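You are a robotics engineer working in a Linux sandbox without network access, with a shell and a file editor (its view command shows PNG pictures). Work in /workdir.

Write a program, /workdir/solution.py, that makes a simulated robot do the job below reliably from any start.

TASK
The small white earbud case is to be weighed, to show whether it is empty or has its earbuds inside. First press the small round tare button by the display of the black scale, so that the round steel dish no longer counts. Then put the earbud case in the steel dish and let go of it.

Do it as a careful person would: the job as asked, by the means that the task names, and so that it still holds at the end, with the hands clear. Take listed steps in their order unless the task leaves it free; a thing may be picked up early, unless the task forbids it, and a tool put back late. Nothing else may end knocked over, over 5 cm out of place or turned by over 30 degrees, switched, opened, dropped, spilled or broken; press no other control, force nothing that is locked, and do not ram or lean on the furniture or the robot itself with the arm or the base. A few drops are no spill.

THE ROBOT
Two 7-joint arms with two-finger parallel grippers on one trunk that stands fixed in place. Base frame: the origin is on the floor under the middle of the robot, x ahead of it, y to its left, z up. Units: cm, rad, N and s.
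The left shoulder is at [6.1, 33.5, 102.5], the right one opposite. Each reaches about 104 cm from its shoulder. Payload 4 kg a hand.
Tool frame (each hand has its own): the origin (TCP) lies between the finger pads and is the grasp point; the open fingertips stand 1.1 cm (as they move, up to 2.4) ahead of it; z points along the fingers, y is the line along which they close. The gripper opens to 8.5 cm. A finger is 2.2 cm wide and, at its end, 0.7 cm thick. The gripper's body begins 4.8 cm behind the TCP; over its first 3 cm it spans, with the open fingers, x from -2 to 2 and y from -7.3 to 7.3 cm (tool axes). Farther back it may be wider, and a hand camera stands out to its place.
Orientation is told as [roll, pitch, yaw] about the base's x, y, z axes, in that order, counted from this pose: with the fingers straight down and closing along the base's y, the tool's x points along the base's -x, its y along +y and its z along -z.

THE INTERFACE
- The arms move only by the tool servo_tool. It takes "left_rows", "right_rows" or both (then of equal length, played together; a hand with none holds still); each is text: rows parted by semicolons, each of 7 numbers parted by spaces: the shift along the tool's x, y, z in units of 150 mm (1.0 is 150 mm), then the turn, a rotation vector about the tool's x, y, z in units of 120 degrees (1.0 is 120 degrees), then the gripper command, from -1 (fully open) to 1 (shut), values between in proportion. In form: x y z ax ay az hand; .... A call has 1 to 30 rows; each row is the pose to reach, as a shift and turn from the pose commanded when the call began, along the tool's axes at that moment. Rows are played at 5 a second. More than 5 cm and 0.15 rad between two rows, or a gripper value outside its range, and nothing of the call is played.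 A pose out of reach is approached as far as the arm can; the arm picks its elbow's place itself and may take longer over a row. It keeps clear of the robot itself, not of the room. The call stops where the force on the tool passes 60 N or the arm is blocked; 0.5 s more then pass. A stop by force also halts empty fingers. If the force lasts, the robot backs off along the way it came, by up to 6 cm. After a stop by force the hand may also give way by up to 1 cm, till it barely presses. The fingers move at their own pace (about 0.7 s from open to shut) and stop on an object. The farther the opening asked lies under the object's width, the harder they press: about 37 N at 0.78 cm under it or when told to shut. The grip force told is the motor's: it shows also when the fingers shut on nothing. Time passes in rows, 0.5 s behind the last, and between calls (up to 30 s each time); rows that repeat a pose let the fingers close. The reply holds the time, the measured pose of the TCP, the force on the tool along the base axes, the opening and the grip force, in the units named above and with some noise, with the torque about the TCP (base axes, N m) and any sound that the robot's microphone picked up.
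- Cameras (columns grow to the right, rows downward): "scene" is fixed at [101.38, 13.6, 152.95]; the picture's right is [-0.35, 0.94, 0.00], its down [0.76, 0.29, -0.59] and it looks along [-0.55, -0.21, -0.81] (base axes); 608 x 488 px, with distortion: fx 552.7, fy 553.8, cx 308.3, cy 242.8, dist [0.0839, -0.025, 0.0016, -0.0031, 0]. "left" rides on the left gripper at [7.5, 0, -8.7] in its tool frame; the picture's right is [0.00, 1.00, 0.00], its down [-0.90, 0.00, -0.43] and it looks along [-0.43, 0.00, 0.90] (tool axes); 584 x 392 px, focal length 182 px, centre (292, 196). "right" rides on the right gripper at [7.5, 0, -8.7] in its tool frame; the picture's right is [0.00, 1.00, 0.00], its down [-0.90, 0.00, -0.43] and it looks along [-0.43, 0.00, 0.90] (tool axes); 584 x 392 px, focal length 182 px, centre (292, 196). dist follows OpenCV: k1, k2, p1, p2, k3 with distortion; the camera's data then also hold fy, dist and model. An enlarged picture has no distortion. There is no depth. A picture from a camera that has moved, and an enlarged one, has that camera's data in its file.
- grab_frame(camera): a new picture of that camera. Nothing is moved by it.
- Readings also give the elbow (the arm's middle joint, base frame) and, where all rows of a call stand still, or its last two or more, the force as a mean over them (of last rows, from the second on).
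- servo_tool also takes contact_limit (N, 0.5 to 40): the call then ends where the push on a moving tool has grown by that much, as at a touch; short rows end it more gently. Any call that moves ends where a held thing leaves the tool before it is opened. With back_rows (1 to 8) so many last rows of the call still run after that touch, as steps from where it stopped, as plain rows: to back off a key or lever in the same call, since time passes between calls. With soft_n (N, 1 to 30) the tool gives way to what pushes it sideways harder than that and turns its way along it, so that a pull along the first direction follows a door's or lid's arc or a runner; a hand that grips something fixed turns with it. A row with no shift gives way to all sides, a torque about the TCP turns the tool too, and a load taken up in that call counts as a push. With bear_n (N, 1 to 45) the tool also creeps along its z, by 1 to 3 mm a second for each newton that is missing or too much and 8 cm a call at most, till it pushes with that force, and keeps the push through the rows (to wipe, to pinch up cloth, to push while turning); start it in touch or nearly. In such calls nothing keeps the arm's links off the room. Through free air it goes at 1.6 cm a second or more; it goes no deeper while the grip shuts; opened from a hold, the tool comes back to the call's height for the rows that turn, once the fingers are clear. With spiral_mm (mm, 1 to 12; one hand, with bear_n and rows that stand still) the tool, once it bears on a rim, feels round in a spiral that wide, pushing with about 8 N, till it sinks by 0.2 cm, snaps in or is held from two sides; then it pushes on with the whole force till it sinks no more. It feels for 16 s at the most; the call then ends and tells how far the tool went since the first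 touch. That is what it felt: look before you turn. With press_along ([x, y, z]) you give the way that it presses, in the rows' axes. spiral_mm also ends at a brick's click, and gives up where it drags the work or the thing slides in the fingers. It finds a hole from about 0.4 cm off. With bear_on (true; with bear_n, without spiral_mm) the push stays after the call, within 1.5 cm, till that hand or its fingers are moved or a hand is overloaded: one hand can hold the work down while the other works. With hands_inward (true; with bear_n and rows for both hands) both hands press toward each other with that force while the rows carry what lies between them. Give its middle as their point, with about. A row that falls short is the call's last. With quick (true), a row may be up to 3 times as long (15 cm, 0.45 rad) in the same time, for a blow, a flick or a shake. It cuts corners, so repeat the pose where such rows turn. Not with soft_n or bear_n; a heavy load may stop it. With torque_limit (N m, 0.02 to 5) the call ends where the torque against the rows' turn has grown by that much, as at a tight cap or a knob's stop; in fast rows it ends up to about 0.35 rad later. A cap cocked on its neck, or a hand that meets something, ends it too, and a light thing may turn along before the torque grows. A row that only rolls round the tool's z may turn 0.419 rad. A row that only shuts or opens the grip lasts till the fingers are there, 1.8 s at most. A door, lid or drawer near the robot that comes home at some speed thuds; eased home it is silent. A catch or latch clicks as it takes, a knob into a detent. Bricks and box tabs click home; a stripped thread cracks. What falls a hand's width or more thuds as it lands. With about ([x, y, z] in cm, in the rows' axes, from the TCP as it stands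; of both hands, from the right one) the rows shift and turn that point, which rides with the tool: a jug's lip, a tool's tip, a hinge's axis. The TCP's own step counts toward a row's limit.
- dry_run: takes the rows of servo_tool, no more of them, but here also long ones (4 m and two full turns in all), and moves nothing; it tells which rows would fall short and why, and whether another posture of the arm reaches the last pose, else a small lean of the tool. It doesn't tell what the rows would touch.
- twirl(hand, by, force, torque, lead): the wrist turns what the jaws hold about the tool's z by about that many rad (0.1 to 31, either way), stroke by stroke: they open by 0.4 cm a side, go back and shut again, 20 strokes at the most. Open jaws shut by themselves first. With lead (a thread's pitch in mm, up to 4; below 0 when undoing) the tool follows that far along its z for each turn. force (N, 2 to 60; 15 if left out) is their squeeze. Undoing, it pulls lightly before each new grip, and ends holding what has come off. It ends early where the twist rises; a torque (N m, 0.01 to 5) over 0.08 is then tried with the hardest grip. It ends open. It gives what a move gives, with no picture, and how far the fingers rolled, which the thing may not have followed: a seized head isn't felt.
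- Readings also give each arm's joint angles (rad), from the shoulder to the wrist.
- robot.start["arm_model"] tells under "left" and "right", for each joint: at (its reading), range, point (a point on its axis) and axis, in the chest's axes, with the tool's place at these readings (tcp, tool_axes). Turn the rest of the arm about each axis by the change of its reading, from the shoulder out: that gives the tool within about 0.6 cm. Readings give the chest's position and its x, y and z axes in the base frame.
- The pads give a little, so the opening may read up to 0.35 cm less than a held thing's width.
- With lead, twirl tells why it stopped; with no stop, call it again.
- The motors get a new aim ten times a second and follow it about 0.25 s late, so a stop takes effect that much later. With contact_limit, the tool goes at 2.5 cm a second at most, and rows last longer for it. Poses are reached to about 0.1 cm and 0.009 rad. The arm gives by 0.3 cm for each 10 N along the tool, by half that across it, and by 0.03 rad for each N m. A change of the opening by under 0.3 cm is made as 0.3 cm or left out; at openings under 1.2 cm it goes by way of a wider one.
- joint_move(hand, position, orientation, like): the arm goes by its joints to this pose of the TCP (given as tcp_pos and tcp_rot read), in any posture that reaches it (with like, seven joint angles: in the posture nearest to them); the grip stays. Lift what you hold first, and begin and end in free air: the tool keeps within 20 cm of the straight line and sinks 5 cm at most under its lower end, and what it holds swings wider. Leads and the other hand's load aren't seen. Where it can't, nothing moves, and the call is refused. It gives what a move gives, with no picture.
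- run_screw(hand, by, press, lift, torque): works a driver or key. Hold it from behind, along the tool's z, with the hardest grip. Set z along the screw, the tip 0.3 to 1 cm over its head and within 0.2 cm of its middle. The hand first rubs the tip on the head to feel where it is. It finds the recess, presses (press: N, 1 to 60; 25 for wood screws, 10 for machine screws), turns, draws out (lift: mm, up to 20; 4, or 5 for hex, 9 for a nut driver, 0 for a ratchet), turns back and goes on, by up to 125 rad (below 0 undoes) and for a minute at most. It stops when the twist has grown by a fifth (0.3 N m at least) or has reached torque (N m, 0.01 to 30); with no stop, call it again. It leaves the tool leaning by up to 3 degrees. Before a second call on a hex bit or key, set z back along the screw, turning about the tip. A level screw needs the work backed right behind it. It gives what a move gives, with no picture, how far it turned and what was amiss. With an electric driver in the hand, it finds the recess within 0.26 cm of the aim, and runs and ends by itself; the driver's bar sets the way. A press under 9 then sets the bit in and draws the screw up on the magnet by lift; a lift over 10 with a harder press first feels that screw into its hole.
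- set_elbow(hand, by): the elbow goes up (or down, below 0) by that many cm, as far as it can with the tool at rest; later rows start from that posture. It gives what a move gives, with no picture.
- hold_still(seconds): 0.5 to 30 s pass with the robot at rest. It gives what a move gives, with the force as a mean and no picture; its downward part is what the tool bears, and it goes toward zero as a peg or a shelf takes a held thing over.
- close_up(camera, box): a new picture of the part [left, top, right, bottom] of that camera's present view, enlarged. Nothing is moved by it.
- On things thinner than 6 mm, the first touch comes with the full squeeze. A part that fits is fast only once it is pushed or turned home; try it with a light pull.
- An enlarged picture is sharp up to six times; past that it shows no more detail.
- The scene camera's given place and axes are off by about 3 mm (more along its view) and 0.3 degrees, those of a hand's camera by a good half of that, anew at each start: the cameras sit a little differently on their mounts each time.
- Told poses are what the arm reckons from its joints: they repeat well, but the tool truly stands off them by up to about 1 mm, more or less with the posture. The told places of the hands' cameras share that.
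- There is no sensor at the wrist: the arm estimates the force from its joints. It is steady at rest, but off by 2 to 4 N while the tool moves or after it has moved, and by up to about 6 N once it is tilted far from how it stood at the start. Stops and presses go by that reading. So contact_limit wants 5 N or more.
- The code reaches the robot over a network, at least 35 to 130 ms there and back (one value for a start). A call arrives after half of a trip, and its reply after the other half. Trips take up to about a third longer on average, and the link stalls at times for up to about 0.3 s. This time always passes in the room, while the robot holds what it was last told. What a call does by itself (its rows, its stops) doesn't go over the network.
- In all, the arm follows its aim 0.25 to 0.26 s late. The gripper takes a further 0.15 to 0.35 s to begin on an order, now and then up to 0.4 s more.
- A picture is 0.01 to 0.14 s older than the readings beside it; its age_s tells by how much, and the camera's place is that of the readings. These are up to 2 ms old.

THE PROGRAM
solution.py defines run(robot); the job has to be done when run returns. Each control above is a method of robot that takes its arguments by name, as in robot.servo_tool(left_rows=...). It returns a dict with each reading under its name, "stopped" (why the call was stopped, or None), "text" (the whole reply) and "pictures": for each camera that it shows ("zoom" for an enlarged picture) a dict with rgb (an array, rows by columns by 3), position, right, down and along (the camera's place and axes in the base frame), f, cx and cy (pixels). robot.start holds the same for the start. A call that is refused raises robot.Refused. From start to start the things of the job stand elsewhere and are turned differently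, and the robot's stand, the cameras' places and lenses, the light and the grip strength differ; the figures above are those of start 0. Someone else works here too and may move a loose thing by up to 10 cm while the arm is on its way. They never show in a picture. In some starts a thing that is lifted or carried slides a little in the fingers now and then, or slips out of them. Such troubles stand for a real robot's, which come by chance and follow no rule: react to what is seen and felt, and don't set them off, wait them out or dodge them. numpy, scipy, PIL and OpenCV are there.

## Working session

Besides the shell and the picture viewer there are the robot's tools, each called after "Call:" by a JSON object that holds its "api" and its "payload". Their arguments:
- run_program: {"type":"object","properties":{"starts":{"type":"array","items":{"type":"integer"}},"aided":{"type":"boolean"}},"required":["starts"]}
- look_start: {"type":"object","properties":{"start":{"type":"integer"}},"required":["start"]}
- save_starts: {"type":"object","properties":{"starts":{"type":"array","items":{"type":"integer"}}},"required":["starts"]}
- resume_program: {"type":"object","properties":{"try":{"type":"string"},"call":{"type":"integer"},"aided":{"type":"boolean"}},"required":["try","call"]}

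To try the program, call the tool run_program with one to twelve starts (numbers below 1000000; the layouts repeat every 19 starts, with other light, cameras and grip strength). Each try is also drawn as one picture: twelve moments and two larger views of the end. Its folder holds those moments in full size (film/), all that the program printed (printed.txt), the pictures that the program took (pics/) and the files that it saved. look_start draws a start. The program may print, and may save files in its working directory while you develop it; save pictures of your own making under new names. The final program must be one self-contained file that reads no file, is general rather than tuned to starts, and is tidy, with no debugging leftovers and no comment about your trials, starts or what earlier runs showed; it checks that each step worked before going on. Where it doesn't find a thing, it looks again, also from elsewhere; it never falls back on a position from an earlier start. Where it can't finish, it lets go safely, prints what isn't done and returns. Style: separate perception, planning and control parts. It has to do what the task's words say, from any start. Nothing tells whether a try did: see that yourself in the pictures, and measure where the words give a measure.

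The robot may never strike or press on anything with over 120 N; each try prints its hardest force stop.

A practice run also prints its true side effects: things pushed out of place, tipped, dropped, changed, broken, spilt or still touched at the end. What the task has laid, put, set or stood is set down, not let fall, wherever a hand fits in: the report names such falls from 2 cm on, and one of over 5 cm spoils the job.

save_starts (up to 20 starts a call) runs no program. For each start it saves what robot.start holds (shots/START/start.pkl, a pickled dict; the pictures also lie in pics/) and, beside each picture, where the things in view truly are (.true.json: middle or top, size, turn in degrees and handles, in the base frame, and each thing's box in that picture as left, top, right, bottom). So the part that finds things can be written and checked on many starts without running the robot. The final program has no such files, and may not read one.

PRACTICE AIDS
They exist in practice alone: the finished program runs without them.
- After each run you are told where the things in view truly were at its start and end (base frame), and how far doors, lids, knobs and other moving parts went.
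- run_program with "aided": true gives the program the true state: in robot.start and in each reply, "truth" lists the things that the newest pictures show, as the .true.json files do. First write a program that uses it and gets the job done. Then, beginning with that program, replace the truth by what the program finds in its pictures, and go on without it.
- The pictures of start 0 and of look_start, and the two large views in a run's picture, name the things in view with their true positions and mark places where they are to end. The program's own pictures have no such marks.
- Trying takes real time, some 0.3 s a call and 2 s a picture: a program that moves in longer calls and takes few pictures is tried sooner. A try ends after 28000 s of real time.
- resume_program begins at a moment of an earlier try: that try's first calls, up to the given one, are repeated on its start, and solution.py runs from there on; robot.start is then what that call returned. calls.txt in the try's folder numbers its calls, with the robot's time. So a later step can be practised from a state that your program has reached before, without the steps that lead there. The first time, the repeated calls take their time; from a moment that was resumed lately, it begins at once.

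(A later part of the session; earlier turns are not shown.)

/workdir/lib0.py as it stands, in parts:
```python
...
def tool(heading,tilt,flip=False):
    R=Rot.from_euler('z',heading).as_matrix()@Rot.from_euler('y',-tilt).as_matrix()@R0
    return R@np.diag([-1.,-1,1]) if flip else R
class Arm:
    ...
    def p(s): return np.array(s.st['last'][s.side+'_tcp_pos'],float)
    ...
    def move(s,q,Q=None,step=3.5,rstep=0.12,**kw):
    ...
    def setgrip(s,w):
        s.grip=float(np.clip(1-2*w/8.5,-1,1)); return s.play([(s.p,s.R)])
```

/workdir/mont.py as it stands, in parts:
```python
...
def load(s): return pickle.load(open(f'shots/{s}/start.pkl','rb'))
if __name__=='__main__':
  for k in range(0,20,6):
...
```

View /workdir/runs/002_start0/film.png

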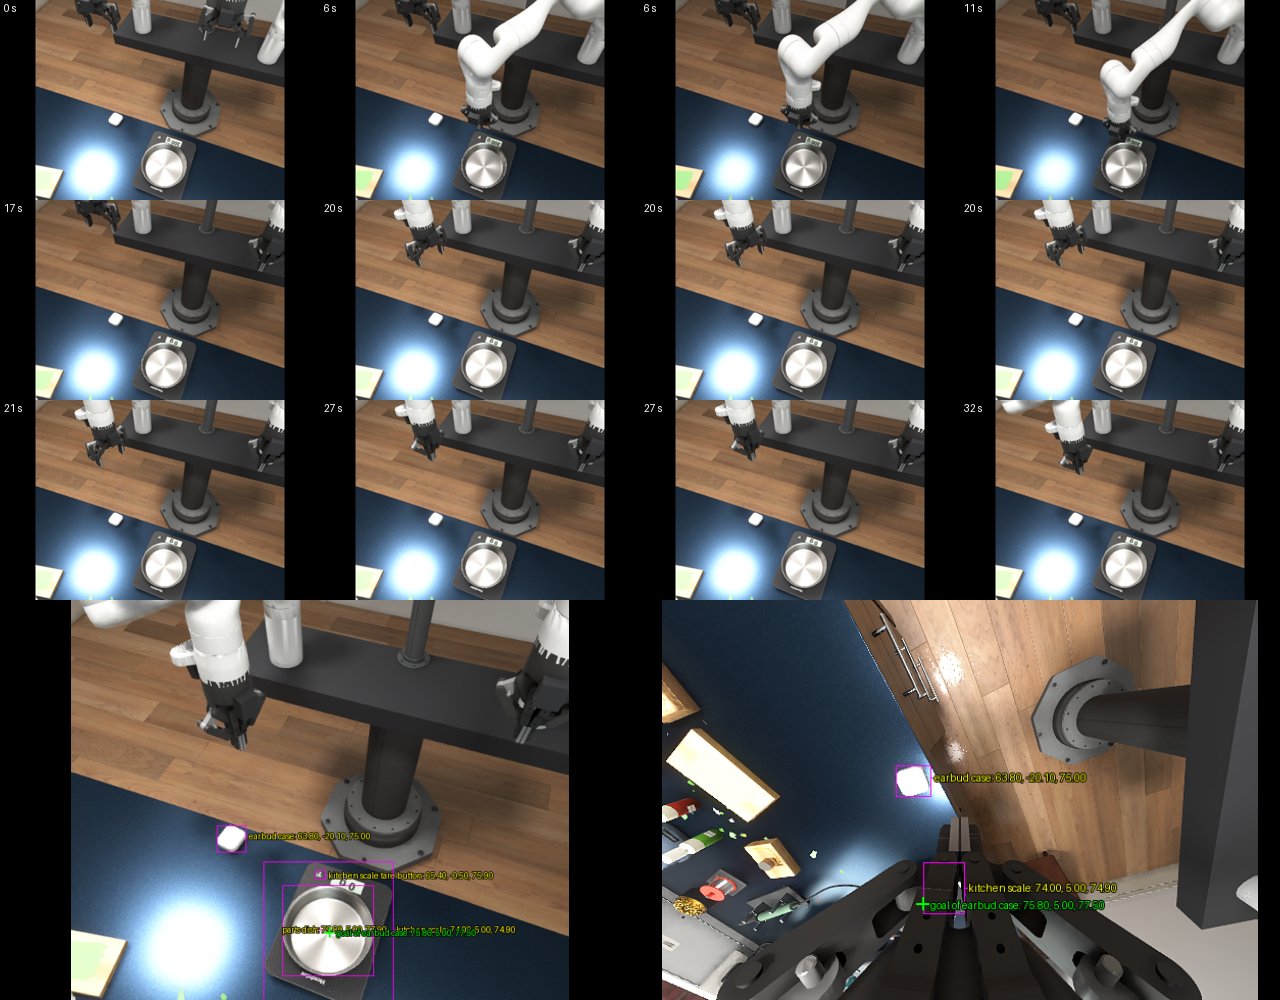

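```bash
cd /workdir; cat > m.py <<'E'
import sys,cv2,numpy as np,os
def mont(files,out,cols=3,w=584,h=None):
    ims=[]
    for f in files:
        im=cv2.imread(f) if isinstance(f,str) else f
        hh=h or int(w*392/584)
        s=min(w/im.shape[1],hh/im.shape[0]); im=cv2.resize(im,None,fx=s,fy=s,interpolation=cv2.INTER_AREA if s<1 else cv2.INTER_CUBIC)
        c=np.zeros((hh,w,3),np.uint8); c[:min(hh,im.shape[0]),:min(w,im.shape[1])]=im[:hh,:w]
        if isinstance(f,str): cv2.putText(c,'/'.join(f.split('/')[-3::2]),(3,14),0,0.5,(0,255,255),1)
        ims.append(c)
    while len(ims)%cols: ims.append(np.zeros_like(ims[0]))
    cv2.imwrite(out,np.vstack([np.hstack(ims[i:i+cols]) for i in range(0,len(ims),cols)]))
if __name__=='__main__': mont(sys.argv[2:],sys.argv[1])
E
cd runs/002_start0/pics; python3 /workdir/m.py /workdir/view/a.png 004_left.png 005_zoom.png 009_left.png 010_zoom.png 013_left.png 017_left.png 018_zoom.png 021_zoom.png 043_scene.png; cat 010_zoom.json 018_zoom.json
```

```text
{"position": [57.93, -0.58, 94.88], "right": [0.0016, 1.0, 0.0016], "down": [0.9036, -0.002, 0.4283], "along": [0.4283, 0.0007, -0.9036], "f": 548.1, "cx": 292.0, "cy": 259.3, "age_s": 0.031}{"position": [101.38, 13.6, 152.95], "right": [-0.3529, 0.9356, 0.0], "down": [0.7579, 0.2859, -0.5863], "along": [-0.5486, -0.2069, -0.8101], "f": 1355.5, "cx": 275.0, "cy": 104.5, "age_s": 0.079}
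```

View /workdir/view/a.png

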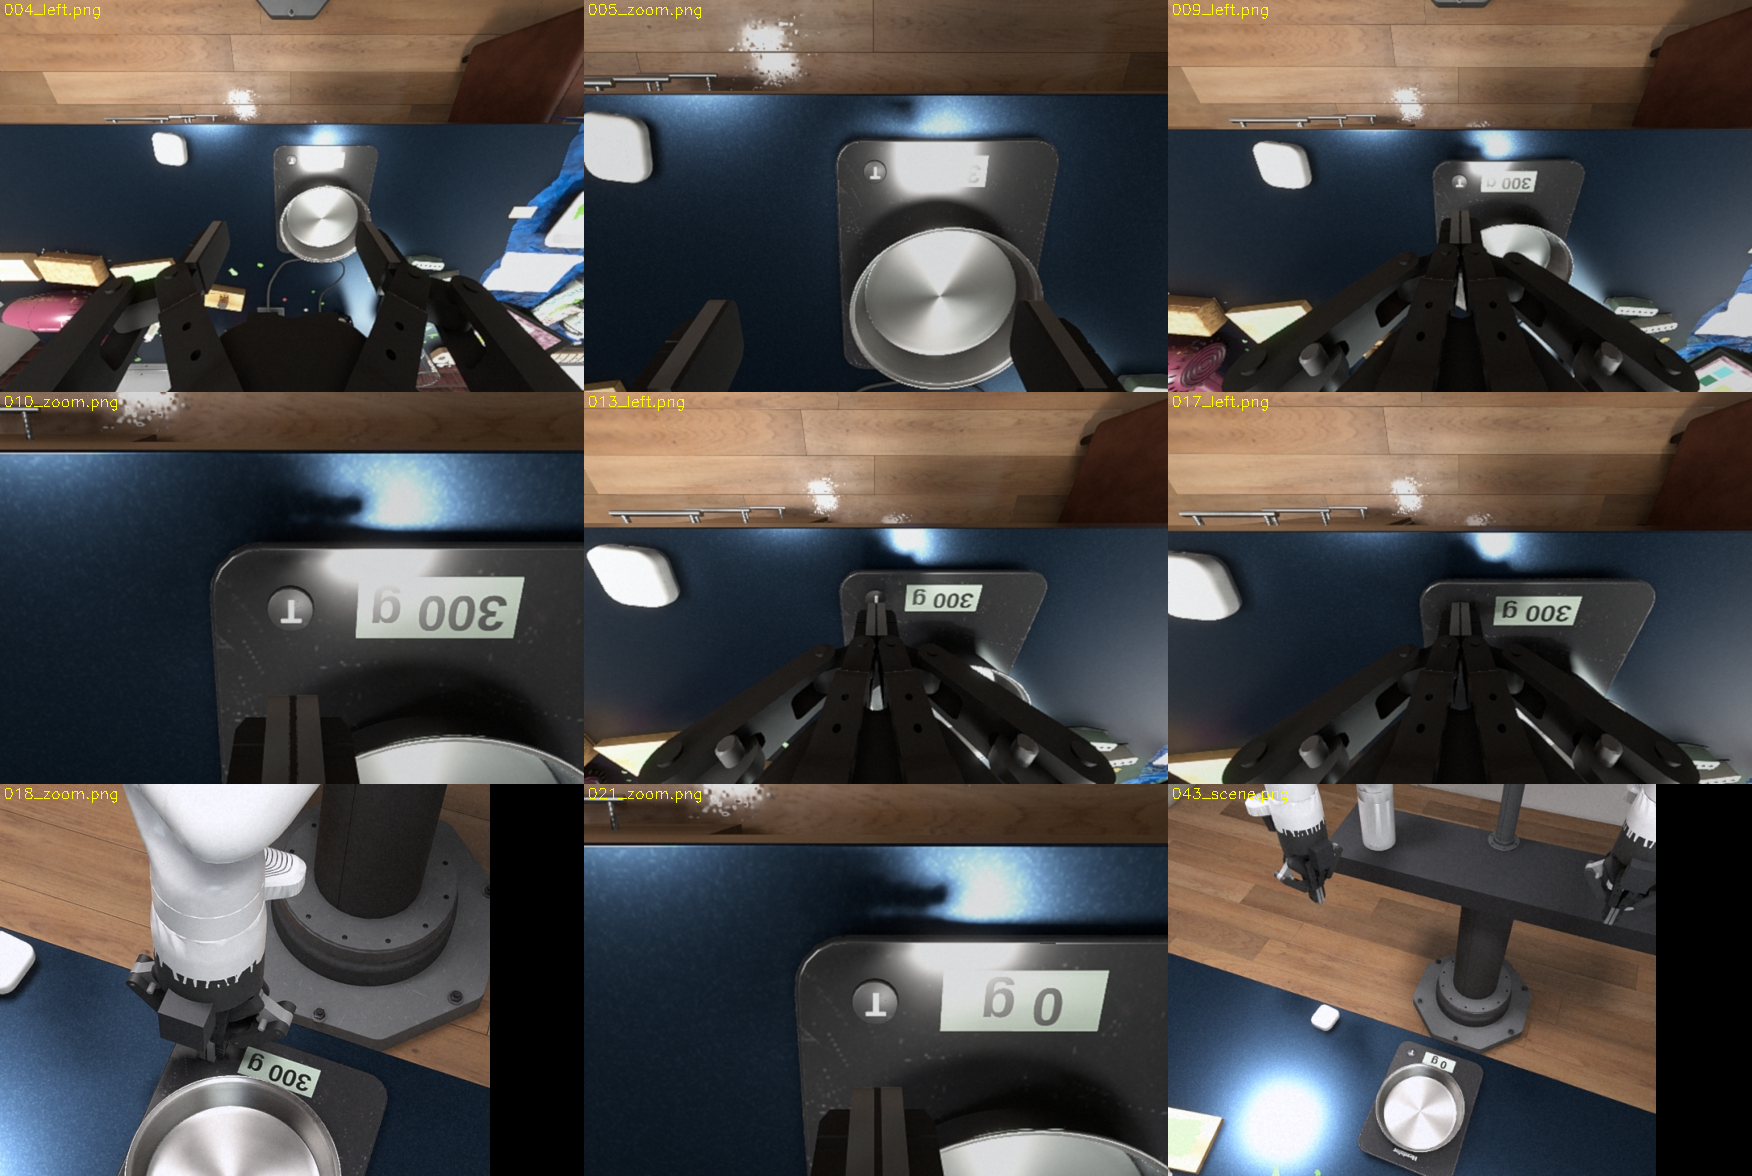

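```bash
cd /workdir; cat lib0.py > solution.py; cat >> solution.py <<'E'
def proj(c,P):
    d=np.array(P)-c['position'];z=d@c['along'];return np.array([c['cx']+c['f']*(d@c['right'])/z,c['cy']+c['f']*(d@c['down'])/z])
def run(robot):
    st={'last':robot.start}
    L,Rr=Arm(robot,'left',st),Arm(robot,'right',st)
    T={t['name']:t for t in robot.start['truth']}
    b=np.array(T['kitchen scale tare button']['handles'][0]);c=np.array(T['earbud case']['centre']);d=np.array(T['parts dish']['centre'])
    cam=robot.start['pictures']['scene']; log=[]
    def show(tag,r): print('==',tag,r['stopped']);print('\n'.join(l for l in r['text'].split('\n') if not l.startswith(('left','chest'))))
    def zoom(P,h,tag):
        u=proj(cam,P); r=robot.close_up(camera='scene',box=[int(max(0,u[0]-h)),int(max(0,u[1]-h)),int(min(608,u[0]+h)),int(min(488,u[1]+h))]); log.append((tag,r['pictures']['zoom'],Rr.p,Rr.R,st['last']['right_width']))
    L.move([42,38,106])
    P=np.array([58,-8,90.])
    v=P+[0,0,6]-cam['position'];v/=np.linalg.norm(v)
    z=np.array([0,0,-1.]);z-=v*(v@z);z/=np.linalg.norm(z)
    y=-v;x=np.cross(y,z)
    show('side',Rr.move(P,np.c_[x,y,z]))
    for w in (8.5,4.7,0):
        Rr.setgrip(w);zoom(Rr.p-6*z,110,'side')
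    show('front',Rr.move(P,np.c_[x,y,z]@Rot.from_rotvec([0,0,np.pi/2]).as_matrix()))
    for w in (0,4.7,7,8.5):
        Rr.setgrip(w);zoom(Rr.p-6*z,110,'front')
    h=np.radians(T['earbud case']['yaw']);h=(h+np.pi/4)%(np.pi/2)-np.pi/4
    G=tool(h,np.radians(25),True)
    show('tilt',Rr.move(c+[0,0,15],G))
    robot.grab_frame(camera='right')
    Rr.setgrip(7.5)
    tcp=np.array([c[0],c[1],76.7])-0.7*np.array([np.cos(h),np.sin(h),0])
    show('pre',Rr.move(tcp+[0,0,5],G,step=2))
    robot.grab_frame(camera='right')
    show('down',Rr.move(tcp,G,step=2))
    robot.grab_frame(camera='right');zoom(c+[0,0,3],60,'down')
    show('grip',Rr.setgrip(0))
    robot.grab_frame(camera='right');zoom(c+[0,0,3],60,'grip')
    show('lift',Rr.move(Rr.p+[0,0,7.2],step=2))
    robot.grab_frame(camera='right')
    h=np.arctan2(d[1]+33,d[0]-6)
    show('carry',Rr.move([d[0]-0.6,d[1]-0.3,Rr.p[2]],tool(h,np.radians(25),True),step=2))
    robot.grab_frame(camera='right');zoom(d+[0,0,3],110,'over')
    show('lower',Rr.move([d[0]-0.6,d[1]-0.3,78],step=0.3,contact_limit=5))
    robot.grab_frame(camera='right');zoom(d+[0,0,3],110,'in')
    show('open',Rr.setgrip(6.5))
    show('lift',Rr.move(Rr.p+[0,0,12],step=2))
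    robot.grab_frame(camera='right')
    Rr.move([50,-25,100])
    robot.grab_frame(camera='scene');zoom(d,110,'end')
    pickle.dump(log,open('log.pkl','wb'))
E
```

```text
(no output)
```

Call:
{"api": "run_program", "payload": {"starts": [19], "aided": true}}

```text
start 19: the program ran to its end; ended at 40 s after 42 calls; force stops 0; side effects: none; picture: runs/003_start19/film.png
truly, at the start (base frame, cm): kitchen scale tare button middle [65.4, -0.5, 75.9], slid to -0.0 (shut 0.0, open 0.2); earbud case middle [63.8, -20.1, 75.0], turned -8.0 degrees; parts dish middle [75.8, 5.0, 77.9], turned -90.0 degrees
truly, at the end (base frame, cm): kitchen scale tare button middle [65.4, -0.5, 75.9], slid to -0.0 (shut 0.0, open 0.2); earbud case middle [68.4, -22.6, 75.0], turned -12.0 degrees; parts dish middle [75.8, 5.0, 77.9], turned -90.0 degrees
truly, parts that move: kitchen scale tare button slides from 0 (shut) to 2 (open) mm: -0 at the start, -0 to -0 on the way, -0 at the end; top desk drawer unit drawer slides from 0 (shut) to 455 (open) mm: 0 at the start, 0 to 0 on the way, 0 at the end; temperature dial turns from 0 (shut) to 270 (open) degrees: 135 at the start, 135 to 135 on the way, 135 at the end
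 0.33]
right_torque: [0.11, 0.07, 0.17]
right_width: 0.0
right_finger_force: 31.4
right_joint angles: [0.48, 0.812, 0.248, 1.796, 0.079, 0.164, -0.557]
right_elbow: [33.4, -19.29, 131.3]
right joints allow a turn about the tool's z of: [3.665, -4.712]
== lift None
clock: 26.0
right_tcp_pos: [63.07, -19.96, 83.86]
right_tcp_rot: [-0.004, 0.429, 3.002]
right_force: [0.3, -0.4, -2.4]
right_torque: [-0.21, -0.21, 0.1]
right_width: 0.0
right_finger_force: 31.3
right_joint angles: [0.483, 0.668, 0.25, 1.763, 0.086, 0.335, -0.531]
right_elbow: [29.51, -21.29, 135.39]
right joints allow a turn about the tool's z of: [3.665, -4.538]
== carry None
clock: 29.6
right_tcp_pos: [75.2, 4.65, 83.81]
right_tcp_rot: [0.003, 0.436, -2.646]
right_force: [0.0, -2.4, 0.1]
right_torque: [0.09, 0.03, 0.08]
right_width: 0.0
right_finger_force: 31.8
right_joint angles: [0.461, 1.054, -0.103, 0.897, 0.133, 0.759, -0.072]
right_elbow: [39.0, -17.31, 123.32]
right joints allow a turn about the tool's z of: [3.491, -3.491]
== lower stopped in row 16 (right hand): the force on the tool changed by as much as was asked; the commanded pose now lies on the row's line, as far along as the tool got
clock: 33.6
right_tcp_pos: [75.21, 4.67, 79.73]
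right_tcp_rot: [0.002, 0.438, -2.646]
right_force: [1.1, -0.9, 2.1]
right_torque: [-0.16, 0.35, 0.0]
right_width: 0.0
right_finger_force: 31.3
right_joint angles: [0.461, 1.103, -0.096, 0.927, 0.134, 0.679, -0.077]
right_elbow: [39.81, -16.8, 121.52]
right joints allow a turn about the tool's z of: [3.491, -3.491]
stopped in row 16 (right hand): the force on the tool changed by as much as was asked; the commanded pose now lies on the row's line, as far along as the tool got
== open None
clock: 35.3
right_tcp_pos: [75.22, 4.69, 79.74]
right_tcp_rot: [0.003, 0.438, -2.646]
right_force: [1.4, -0.7, 0.9]
right_mean force: [1.1, -0.95, 1.77]
right_torque: [-0.06, 0.27, 0.02]
right_width: 6.51
right_finger_force: 0.1
right_joint angles: [0.463, 1.103, -0.094, 0.927, 0.134, 0.679, -0.079]
right_elbow: [39.81, -16.67, 121.51]
right joints allow a turn about the tool's z of: [3.491, -3.491]
== lift None
clock: 37.0
right_tcp_pos: [75.24, 4.74, 91.78]
right_tcp_rot: [0.003, 0.44, -2.646]
right_force: [0.8, -1.3, -1.3]
right_torque: [0.21, 0.05, 0.15]
right_width: 6.51
right_finger_force: 0.0
right_joint angles: [0.463, 0.983, -0.108, 0.791, 0.12, 0.935, -0.058]
right_elbow: [37.51, -17.9, 125.91]
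right joints allow a turn about the tool's z of: [3.316, -3.316]
```

```bash
cd /workdir; ls runs/003_start19 runs/003_start19/pics | tr '\n' ' '; cat > geo.py <<'E'
import pickle,numpy as np,cv2
from m import mont
log=pickle.load(open('runs/003_start19/log.pkl','rb'))
def proj(c,P):
    d=np.array(P)-c['position'];z=d@c['along'];return np.array([c['cx']+c['f']*(d@c['right'])/z,c['cy']+c['f']*(d@c['down'])/z])
ims=[]
for tag,c,p,R,w in log[:7]:
    im=(255*(c['rgb'][...,::-1]/255.)**0.6).astype(np.uint8).copy()
    a=0 if tag=='side' else 1
    for u in range(-10,11,2):
        e=np.zeros(3);e[a]=u
        A=proj(c,p+R@(e+[0,0,-16]));B=proj(c,p+R@(e+[0,0,4]));cv2.line(im,tuple(A.astype(int)),tuple(B.astype(int)),(0,255,0) if u else (0,0,255),1);cv2.putText(im,str(u),tuple(B.astype(int)),0,0.4,(0,255,255))
    for z in range(-16,5,2):
        e=np.zeros(3);e[a]=10
        A=proj(c,p+R@(e+[0,0,z]));B=proj(c,p+R@(-e+[0,0,z]));cv2.line(im,tuple(A.astype(int)),tuple(B.astype(int)),(0,255,0) if z else (0,0,255),1);cv2.putText(im,str(z),tuple(B.astype(int)),0,0.4,(0,255,255))
    ims.append(im)
mont([ims[i] for i in (0,1,2,3,4,5)],'view/a.png',3,608,488)
E
python3 geo.py; cd runs/003_start19/pics;  python3 /workdir/m.py /workdir/view/b.png $(ls *.png | tail -n 13| head -12); grep -A8 -E "== (tilt|pre|down|grip)" ../printed.txt
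```

```text
runs/003_start19: calls.txt film film.png log.pkl pics printed.txt solution.py  runs/003_start19/pics: 000_left.json 000_left.png 000_right.json 000_right.png 000_scene.json 000_scene.png 005_zoom.json 005_zoom.png 007_zoom.json 007_zoom.png 009_zoom.json 009_zoom.png 013_zoom.json 013_zoom.png 015_zoom.json 015_zoom.png 017_zoom.json 017_zoom.png 019_zoom.json 019_zoom.png 022_right.json 022_right.png 025_right.json 025_right.png 027_right.json 027_right.png 028_zoom.json 028_zoom.png 031_right.json 031_right.png 032_zoom.json 032_zoom.png 034_right.json 034_right.png 037_right.json 037_right.png 038_zoom.json 038_zoom.png 040_right.json 040_right.png 041_zoom.json 041_zoom.png 045_right.json 045_right.png 047_scene.json 047_scene.png 048_zoom.json 048_zoom.png == tilt None
clock: 18.9
right_tcp_pos: [63.73, -19.99, 89.97]
right_tcp_rot: [-0.003, 0.44, 2.996]
right_force: [0.7, -0.4, 0.5]
right_torque: [-0.13, -0.06, -0.08]
right_width: 8.52
right_finger_force: 0.0
right_joint angles: [0.483, 0.574, 0.253, 1.693, 0.096, 0.489, -0.52]
--
== pre None
clock: 21.4
right_tcp_pos: [63.1, -20.07, 81.72]
right_tcp_rot: [0.002, 0.438, 3.003]
right_force: [0.1, 0.1, 0.9]
right_torque: [-0.28, -0.04, 0.05]
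right_width: 7.53
right_finger_force: 0.1
right_joint angles: [0.49, 0.71, 0.258, 1.784, 0.091, 0.271, -0.546]
--
== down None
clock: 22.9
right_tcp_pos: [63.1, -20.05, 76.57]
right_tcp_rot: [-0.002, 0.429, 3.002]
right_force: [1.2, -0.9, 1.0]
right_torque: [0.0, 0.12, 0.19]
right_width: 7.53
right_finger_force: 0.1
right_joint angles: [0.482, 0.815, 0.251, 1.796, 0.079, 0.162, -0.559]
--
== grip None
clock: 24.6
right_tcp_pos: [63.07, -20.01, 76.68]
right_tcp_rot: [-0.004, 0.429, 3.002]
right_force: [1.5, -1.1, 0.1]
right_mean force: [1.45, -1.09, 0.33]
right_torque: [0.11, 0.07, 0.17]
right_width: 0.0
right_finger_force: 31.4
```

View /workdir/view/a.png

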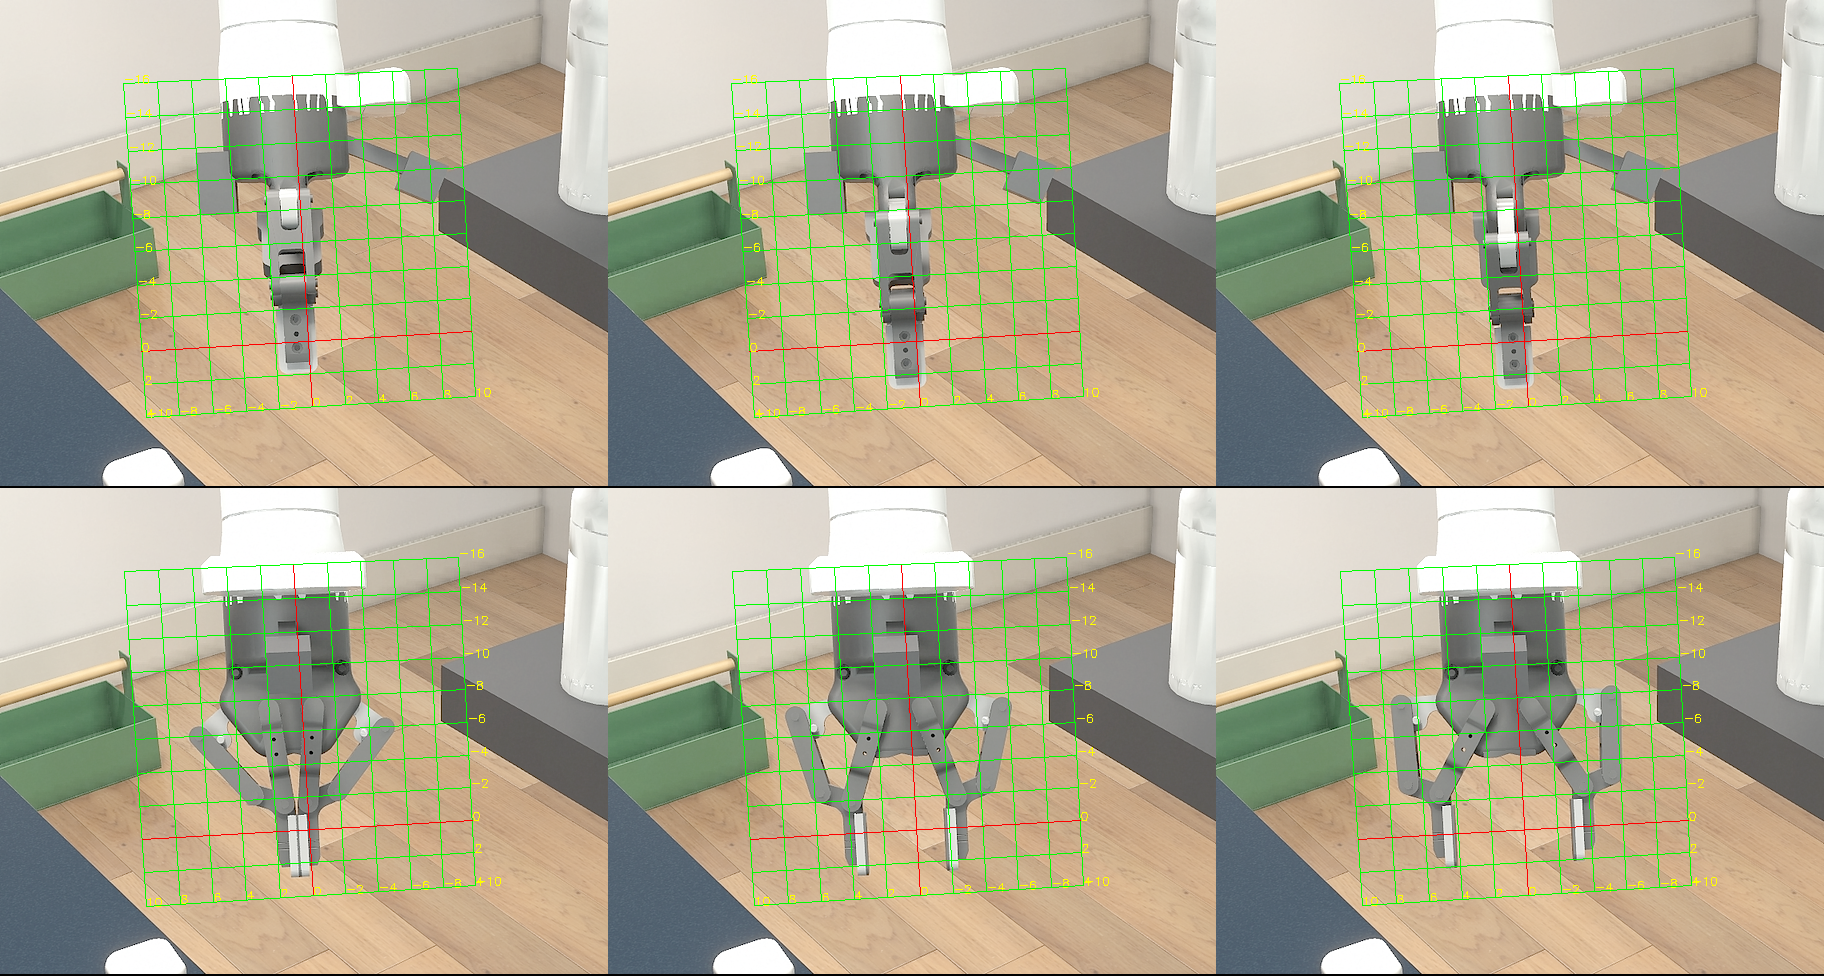

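View /workdir/view/b.png

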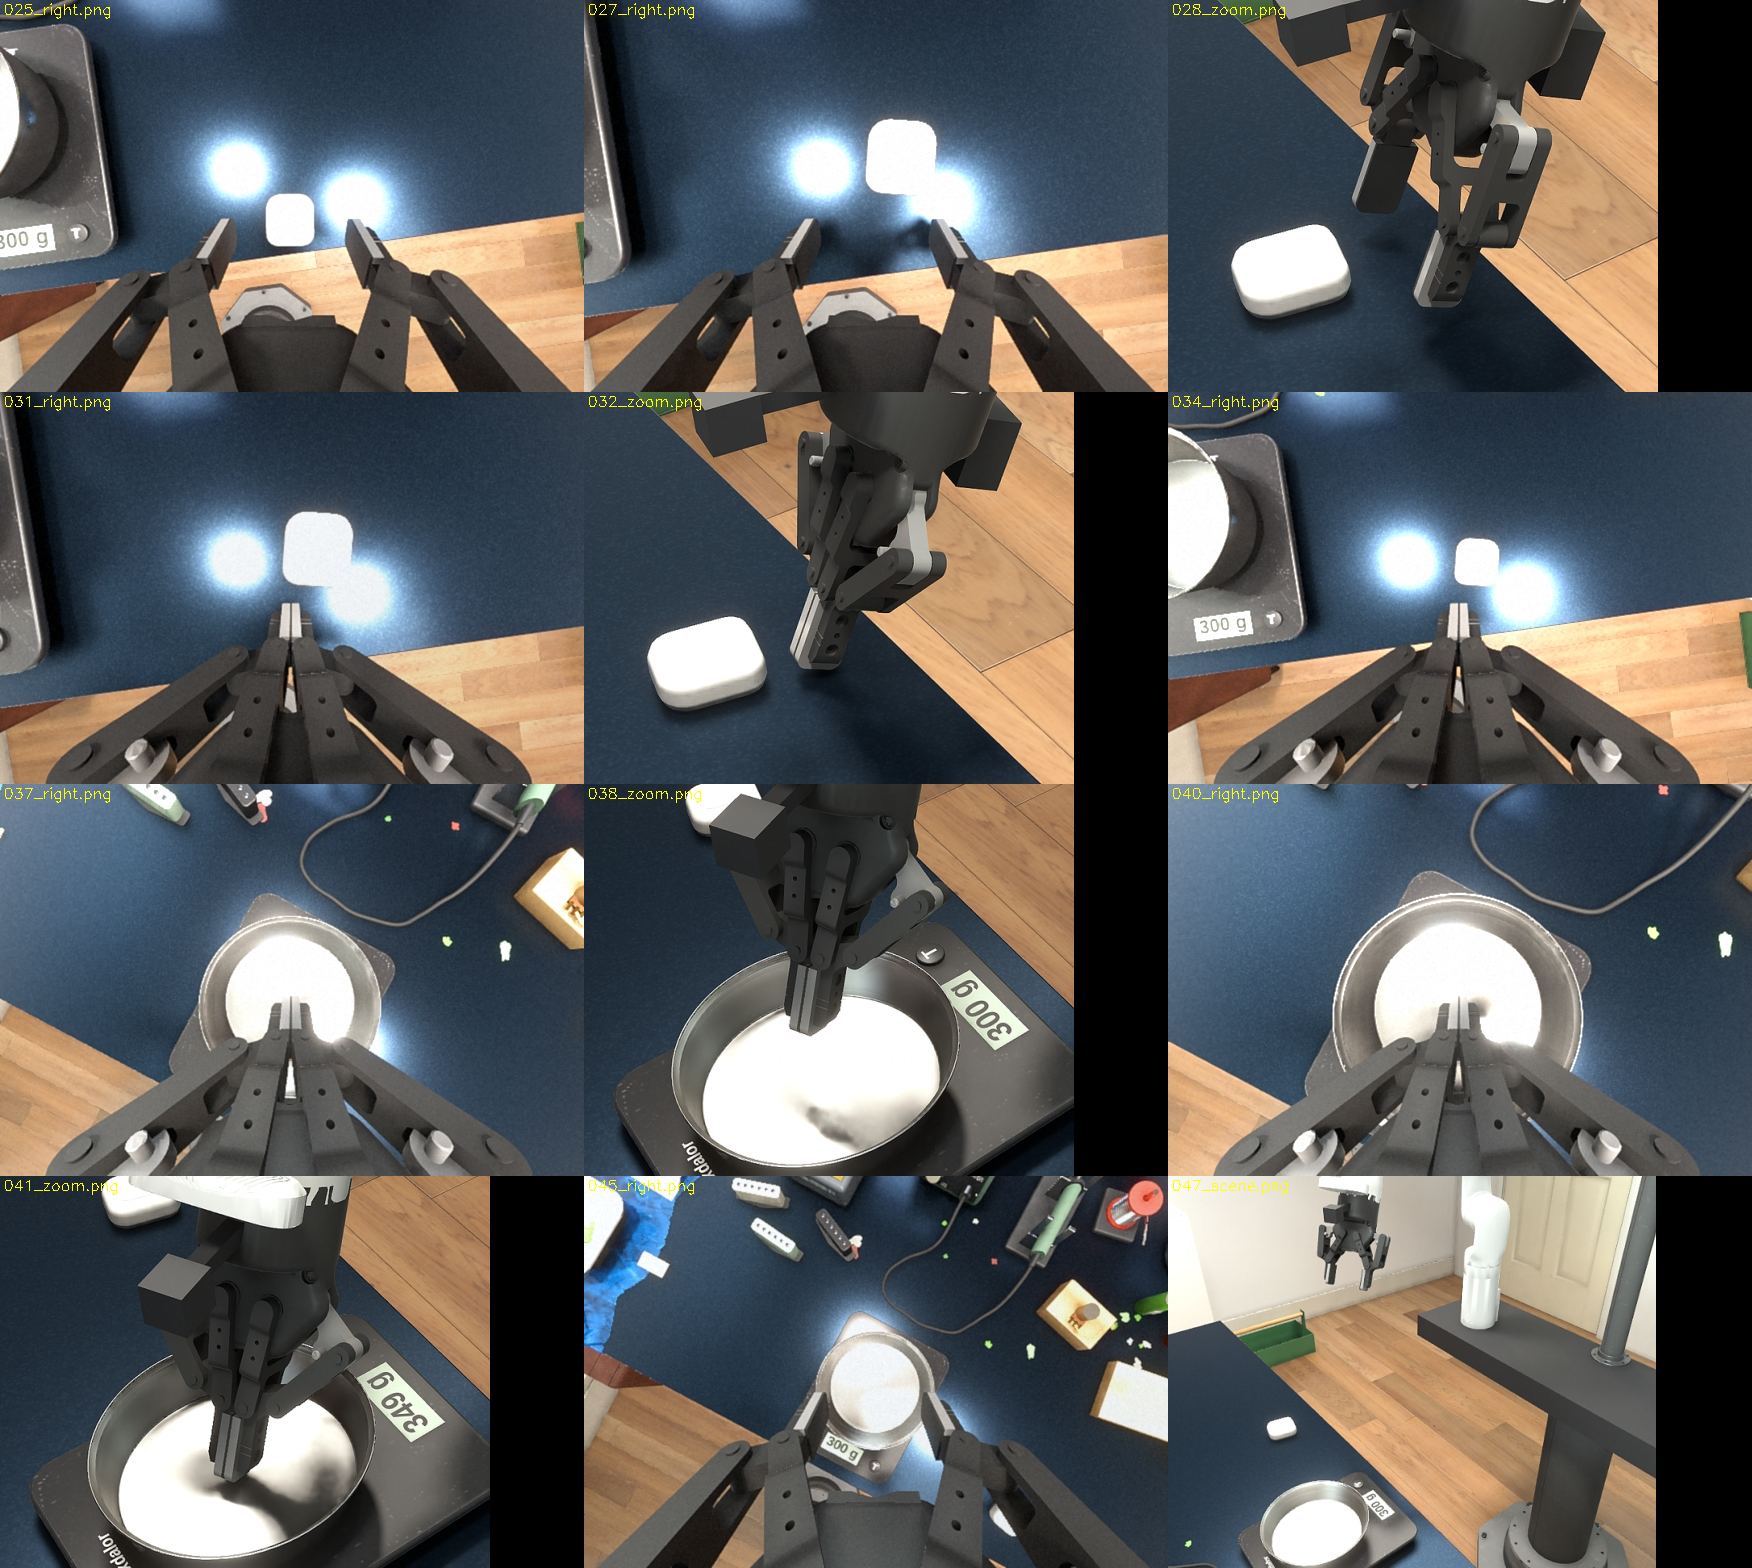

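```bash
cd /workdir; mkdir -p src; cat > src/aided.py <<'E'
import numpy as np, pickle, cv2
from scipy.spatial.transform import Rotation as Rot
DOWN=np.diag([-1.,1,-1]); UP=np.array([0,0,1.])
def turn(axis,a): return Rot.from_euler(axis,a).as_matrix()
def hand_axes(heading,tilt,rolled): return turn('z',heading)@turn('y',-tilt)@DOWN@turn('z',np.pi*rolled)
def tip(w): return 2.35-5.7*(1-np.sqrt(1-((w/2-0.5)/5.7)**2))
class Arm:
    def __init__(s,robot,side,st):
        s.r=robot;s.side=side;s.st=st;s.grip=-1
        m=robot.start['arm_model'][side];P=np.array(m['point']);s.shoulder=P[1]+robot.start['chest position']
        s.reach=np.linalg.norm(P[3]-P[1])+np.linalg.norm(P[5]-P[3]);s.length=np.linalg.norm(P[5]-m['tcp'])
        s.sign=np.sign(np.dot(m['axis'][6],np.array(m['tool_axes'])[:,2]))
    def get(s,k): return s.st['last'][s.side+'_'+k]
    @property
    def p(s): return np.array(s.get('tcp_pos'),float)
    @property
    def R(s): return Rot.from_euler('xyz',s.get('tcp_rot')).as_matrix()@DOWN
    def slack(s,p,R): return s.reach-np.linalg.norm(p-s.length*R[:,2]-s.shoulder)
    def rows(s,poses):
        p,R=s.p,s.R
        return '; '.join(' '.join('%.5f'%v for v in [*(R.T@(q-p)/15),*(Rot.from_matrix(R.T@Q).as_rotvec()/np.radians(120)),s.grip]) for q,Q in poses)
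    def play(s,poses,**kw):
        r=s.r.servo_tool(**{s.side+'_rows':s.rows(poses)},**kw); s.st['last']=r
        extra=[l for l in r['text'].split('\n') if not l.startswith(('left_','right_','chest','clock')) and 'allow a turn' not in l]
        print('  t%.1f'%r['clock'],s.side,s.p,'w',s.get('width'),'F',s.get('force'),'q',s.get('joint angles'),extra)
        return r
    def move(s,q,Q=None,step=4,ease=True,**kw):
        q=np.array(q,float);p,R=s.p,s.R
        if Q is None:Q=R
        x,y,z,w=Rot.from_matrix(R.T@Q).as_quat(canonical=True);roll=2*np.arctan2(z,w)
        if abs(roll)>np.pi/2:
            roll=min((roll,roll-np.sign(roll)*2*np.pi),key=lambda d:abs(s.get('joint angles')[6]+s.sign*d))
        rv=Rot.from_matrix(R.T@Q@turn('z',-roll)).as_rotvec()
        n=max(np.linalg.norm(q-p)/step,(np.linalg.norm(rv)+abs(roll))/0.13,1)
        if ease: n=int(np.ceil(n*1.5)); t=np.arange(1,n+1)/n; t=list(t*t*(3-2*t))+[1]
        else: n=int(np.ceil(n)); t=np.arange(1,n+1)/n
        poses=[(p+(q-p)*k,R@Rot.from_rotvec(rv*k).as_matrix()@turn('z',roll*k)) for k in t]
        for part in np.array_split(np.arange(len(poses)),-(-len(poses)//30)):
            r=s.play([poses[i] for i in part],**kw)
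            if r['stopped'] or 'out of reach' in r['text']:break
        return r
    def setgrip(s,w):
        s.grip=float(np.clip(1-2*w/8.5,-1,1)); return s.play([(s.p,s.R)])
def proj(c,P):
    d=np.array(P)-c['position'];z=d@c['along'];return np.array([c['cx']+c['f']*(d@c['right'])/z,c['cy']+c['f']*(d@c['down'])/z]).T
def run(robot):
    log=[]
    try: job(robot,log)
    finally: pickle.dump(log,open('log.pkl','wb'))
def job(robot,log):
    st={'last':robot.start}
    L,A=Arm(robot,'left',st),Arm(robot,'right',st)
    T={t['name']:t for t in robot.start['truth']}
    def keep(tag,r,key):
        T.update({t['name']:t for t in r['truth']});c=dict(r['pictures'][key]);log.append(dict(tag=tag,cam=c,truth=dict(T),seen=[t['name'] for t in r['truth']],state={k:v for k,v in st['last'].items() if k.startswith(('left_','right_'))}));return c
    def grab(cam,tag): return keep(tag,robot.grab_frame(camera=cam),cam)
    def zoom(cam,c,P,rad,tag):
        u=proj(c,P+rad*np.array([[1,1,0],[1,-1,0],[-1,1,0],[-1,-1,0]]));H,W=c['rgb'].shape[:2]
        box=[*np.clip(u.min(0),0,[W-9,H-9]),*np.clip(u.max(0),9,[W,H])]
        return keep(tag,robot.close_up(camera=cam,box=[int(v) for v in box]),'zoom')
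    b=np.array(T['kitchen scale tare button']['handles'][0]);d=np.array(T['parts dish']['centre']);table=74.
    def look(arm,P,rng,beta,az=0):
        R=hand_axes(0,np.radians(beta-17),False);be=np.radians(beta)
        C=P-rng*np.array([np.sin(be)*np.cos(az),np.sin(be)*np.sin(az),-np.cos(be)])
        arm.move(C-R@[7.5,0,-8.7],R)
    A.move([45,-35,104],hand_axes(0,0,False))
    look(L,np.array([d[0]-8,d[1],75.8]),32,33)
    c=grab('left','scale');zoom('left',c,d*[1,1,0]+[-2,0,75.8],14,'scale_zoom')
    L.setgrip(0)
    look(L,b+[0,3,0],20,36)
    c=grab('left','panel');zoom('left',c,b+[0,3.5,0],6,'panel_zoom')
    V=hand_axes(0,0,False)
    L.move(b+[0,0,3.6],V)
    L.move(b+[0,0,1.5],V,step=0.15,ease=False,contact_limit=8)
    L.move(b+[0,0,5],V)
    look(L,b+[0,3,0],20,36)
    c=grab('left','tared');zoom('left',c,b+[0,3.5,0],6,'tared_zoom')
    L.move([45,35,104],V)
    sc=grab('scene','parked');grab('right','parked')
    for attempt in range(5):
        t=T['earbud case'];c=np.array(t['centre']);print('case',t)
        best=None
        hd=np.arctan2(*(d-A.shoulder)[1::-1])
        for k in range(4):
            h=(np.radians(t['yaw'])+k*np.pi/2+np.pi)%(2*np.pi)-np.pi
            if abs(h-np.arctan2(*(c-A.shoulder)[1::-1]))>np.radians(60):continue
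            for th in np.radians(np.arange(5,55,2.5)):
                G=hand_axes(h,th,True);zt=c[2]-1+0.25+tip(4.6)*np.cos(th)+1.0*np.sin(th)
                tcp=c-G[:,2]*(zt-c[2])/np.cos(th)
                G2=hand_axes(hd,th,True);p2=np.array([d[0],d[1],82.5])-G2[:,2]*(zt-c[2])/np.cos(th)
                if min(A.slack(tcp+7.5*UP,G),A.slack(p2,G2))>1.5:
                    cost=th+0.2*abs(h-np.arctan2(*(c-A.shoulder)[1::-1]))
                    if best is None or cost<best[0]:best=(cost,h,th,tcp,G,p2,G2)
                    break
        _,h,th,tcp,G,p2,G2=best;print('plan',np.degrees([h,th]))
        back=-np.array([np.cos(h),np.sin(h),0])
        A.grip=1-2*7.6/8.5
        A.move(tcp+10*UP+4*back,G)
        grab('right','hover')
        if np.linalg.norm(np.array(T['earbud case']['centre'])-c)>0.3:continue
        A.move(tcp+3.0*UP,G)
        r=A.move(tcp,G,step=0.4,ease=False,contact_limit=8)
        grab('right','atgrasp')
        if np.linalg.norm(np.array(T['earbud case']['centre'])-c)>0.3 or r['stopped']:
            A.move(tcp+8*UP,G);continue
        A.setgrip(0);grab('right','gripped')
        r=A.move([tcp[0],tcp[1],p2[2]],G,step=2)
        if not r['stopped']:
            grab('right','lifted');r=A.move(p2,G2,step=3)
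        if not r['stopped']:
            grab('right','overdish');r=A.move(p2-6*UP,G2,step=0.3,ease=False,contact_limit=5)
        if A.get('width')<3 or 'left' in (r['stopped'] or ''):
            robot.hold_still(seconds=1);grab('right','lost');grab('scene','lost');print('LOST',T['earbud case'])
            A.grip=-1;A.move(A.p+8*UP-4*np.array([1,0,0]));grab('right','lost2')
            if np.linalg.norm((np.array(T['earbud case']['centre'])-d)[:2])<6:break
            continue
        grab('right','down');print('down',T['earbud case'])
        A.setgrip(6.3);A.move(p2+4*UP-3*np.array([np.cos(hd),np.sin(hd),0]),G2)
        grab('right','released');break
    A.move([50,-30,100])
    sc=grab('scene','end');zoom('scene',sc,d,12,'end_zoom')
    look(L,np.array([d[0]-8,d[1],75.8]),32,33)
    c=grab('left','end_left');zoom('left',c,d*[1,1,0]+[-2,0,75.8],14,'end_left_zoom')
E
cp src/aided.py solution.py
```

```text
(no output)
```

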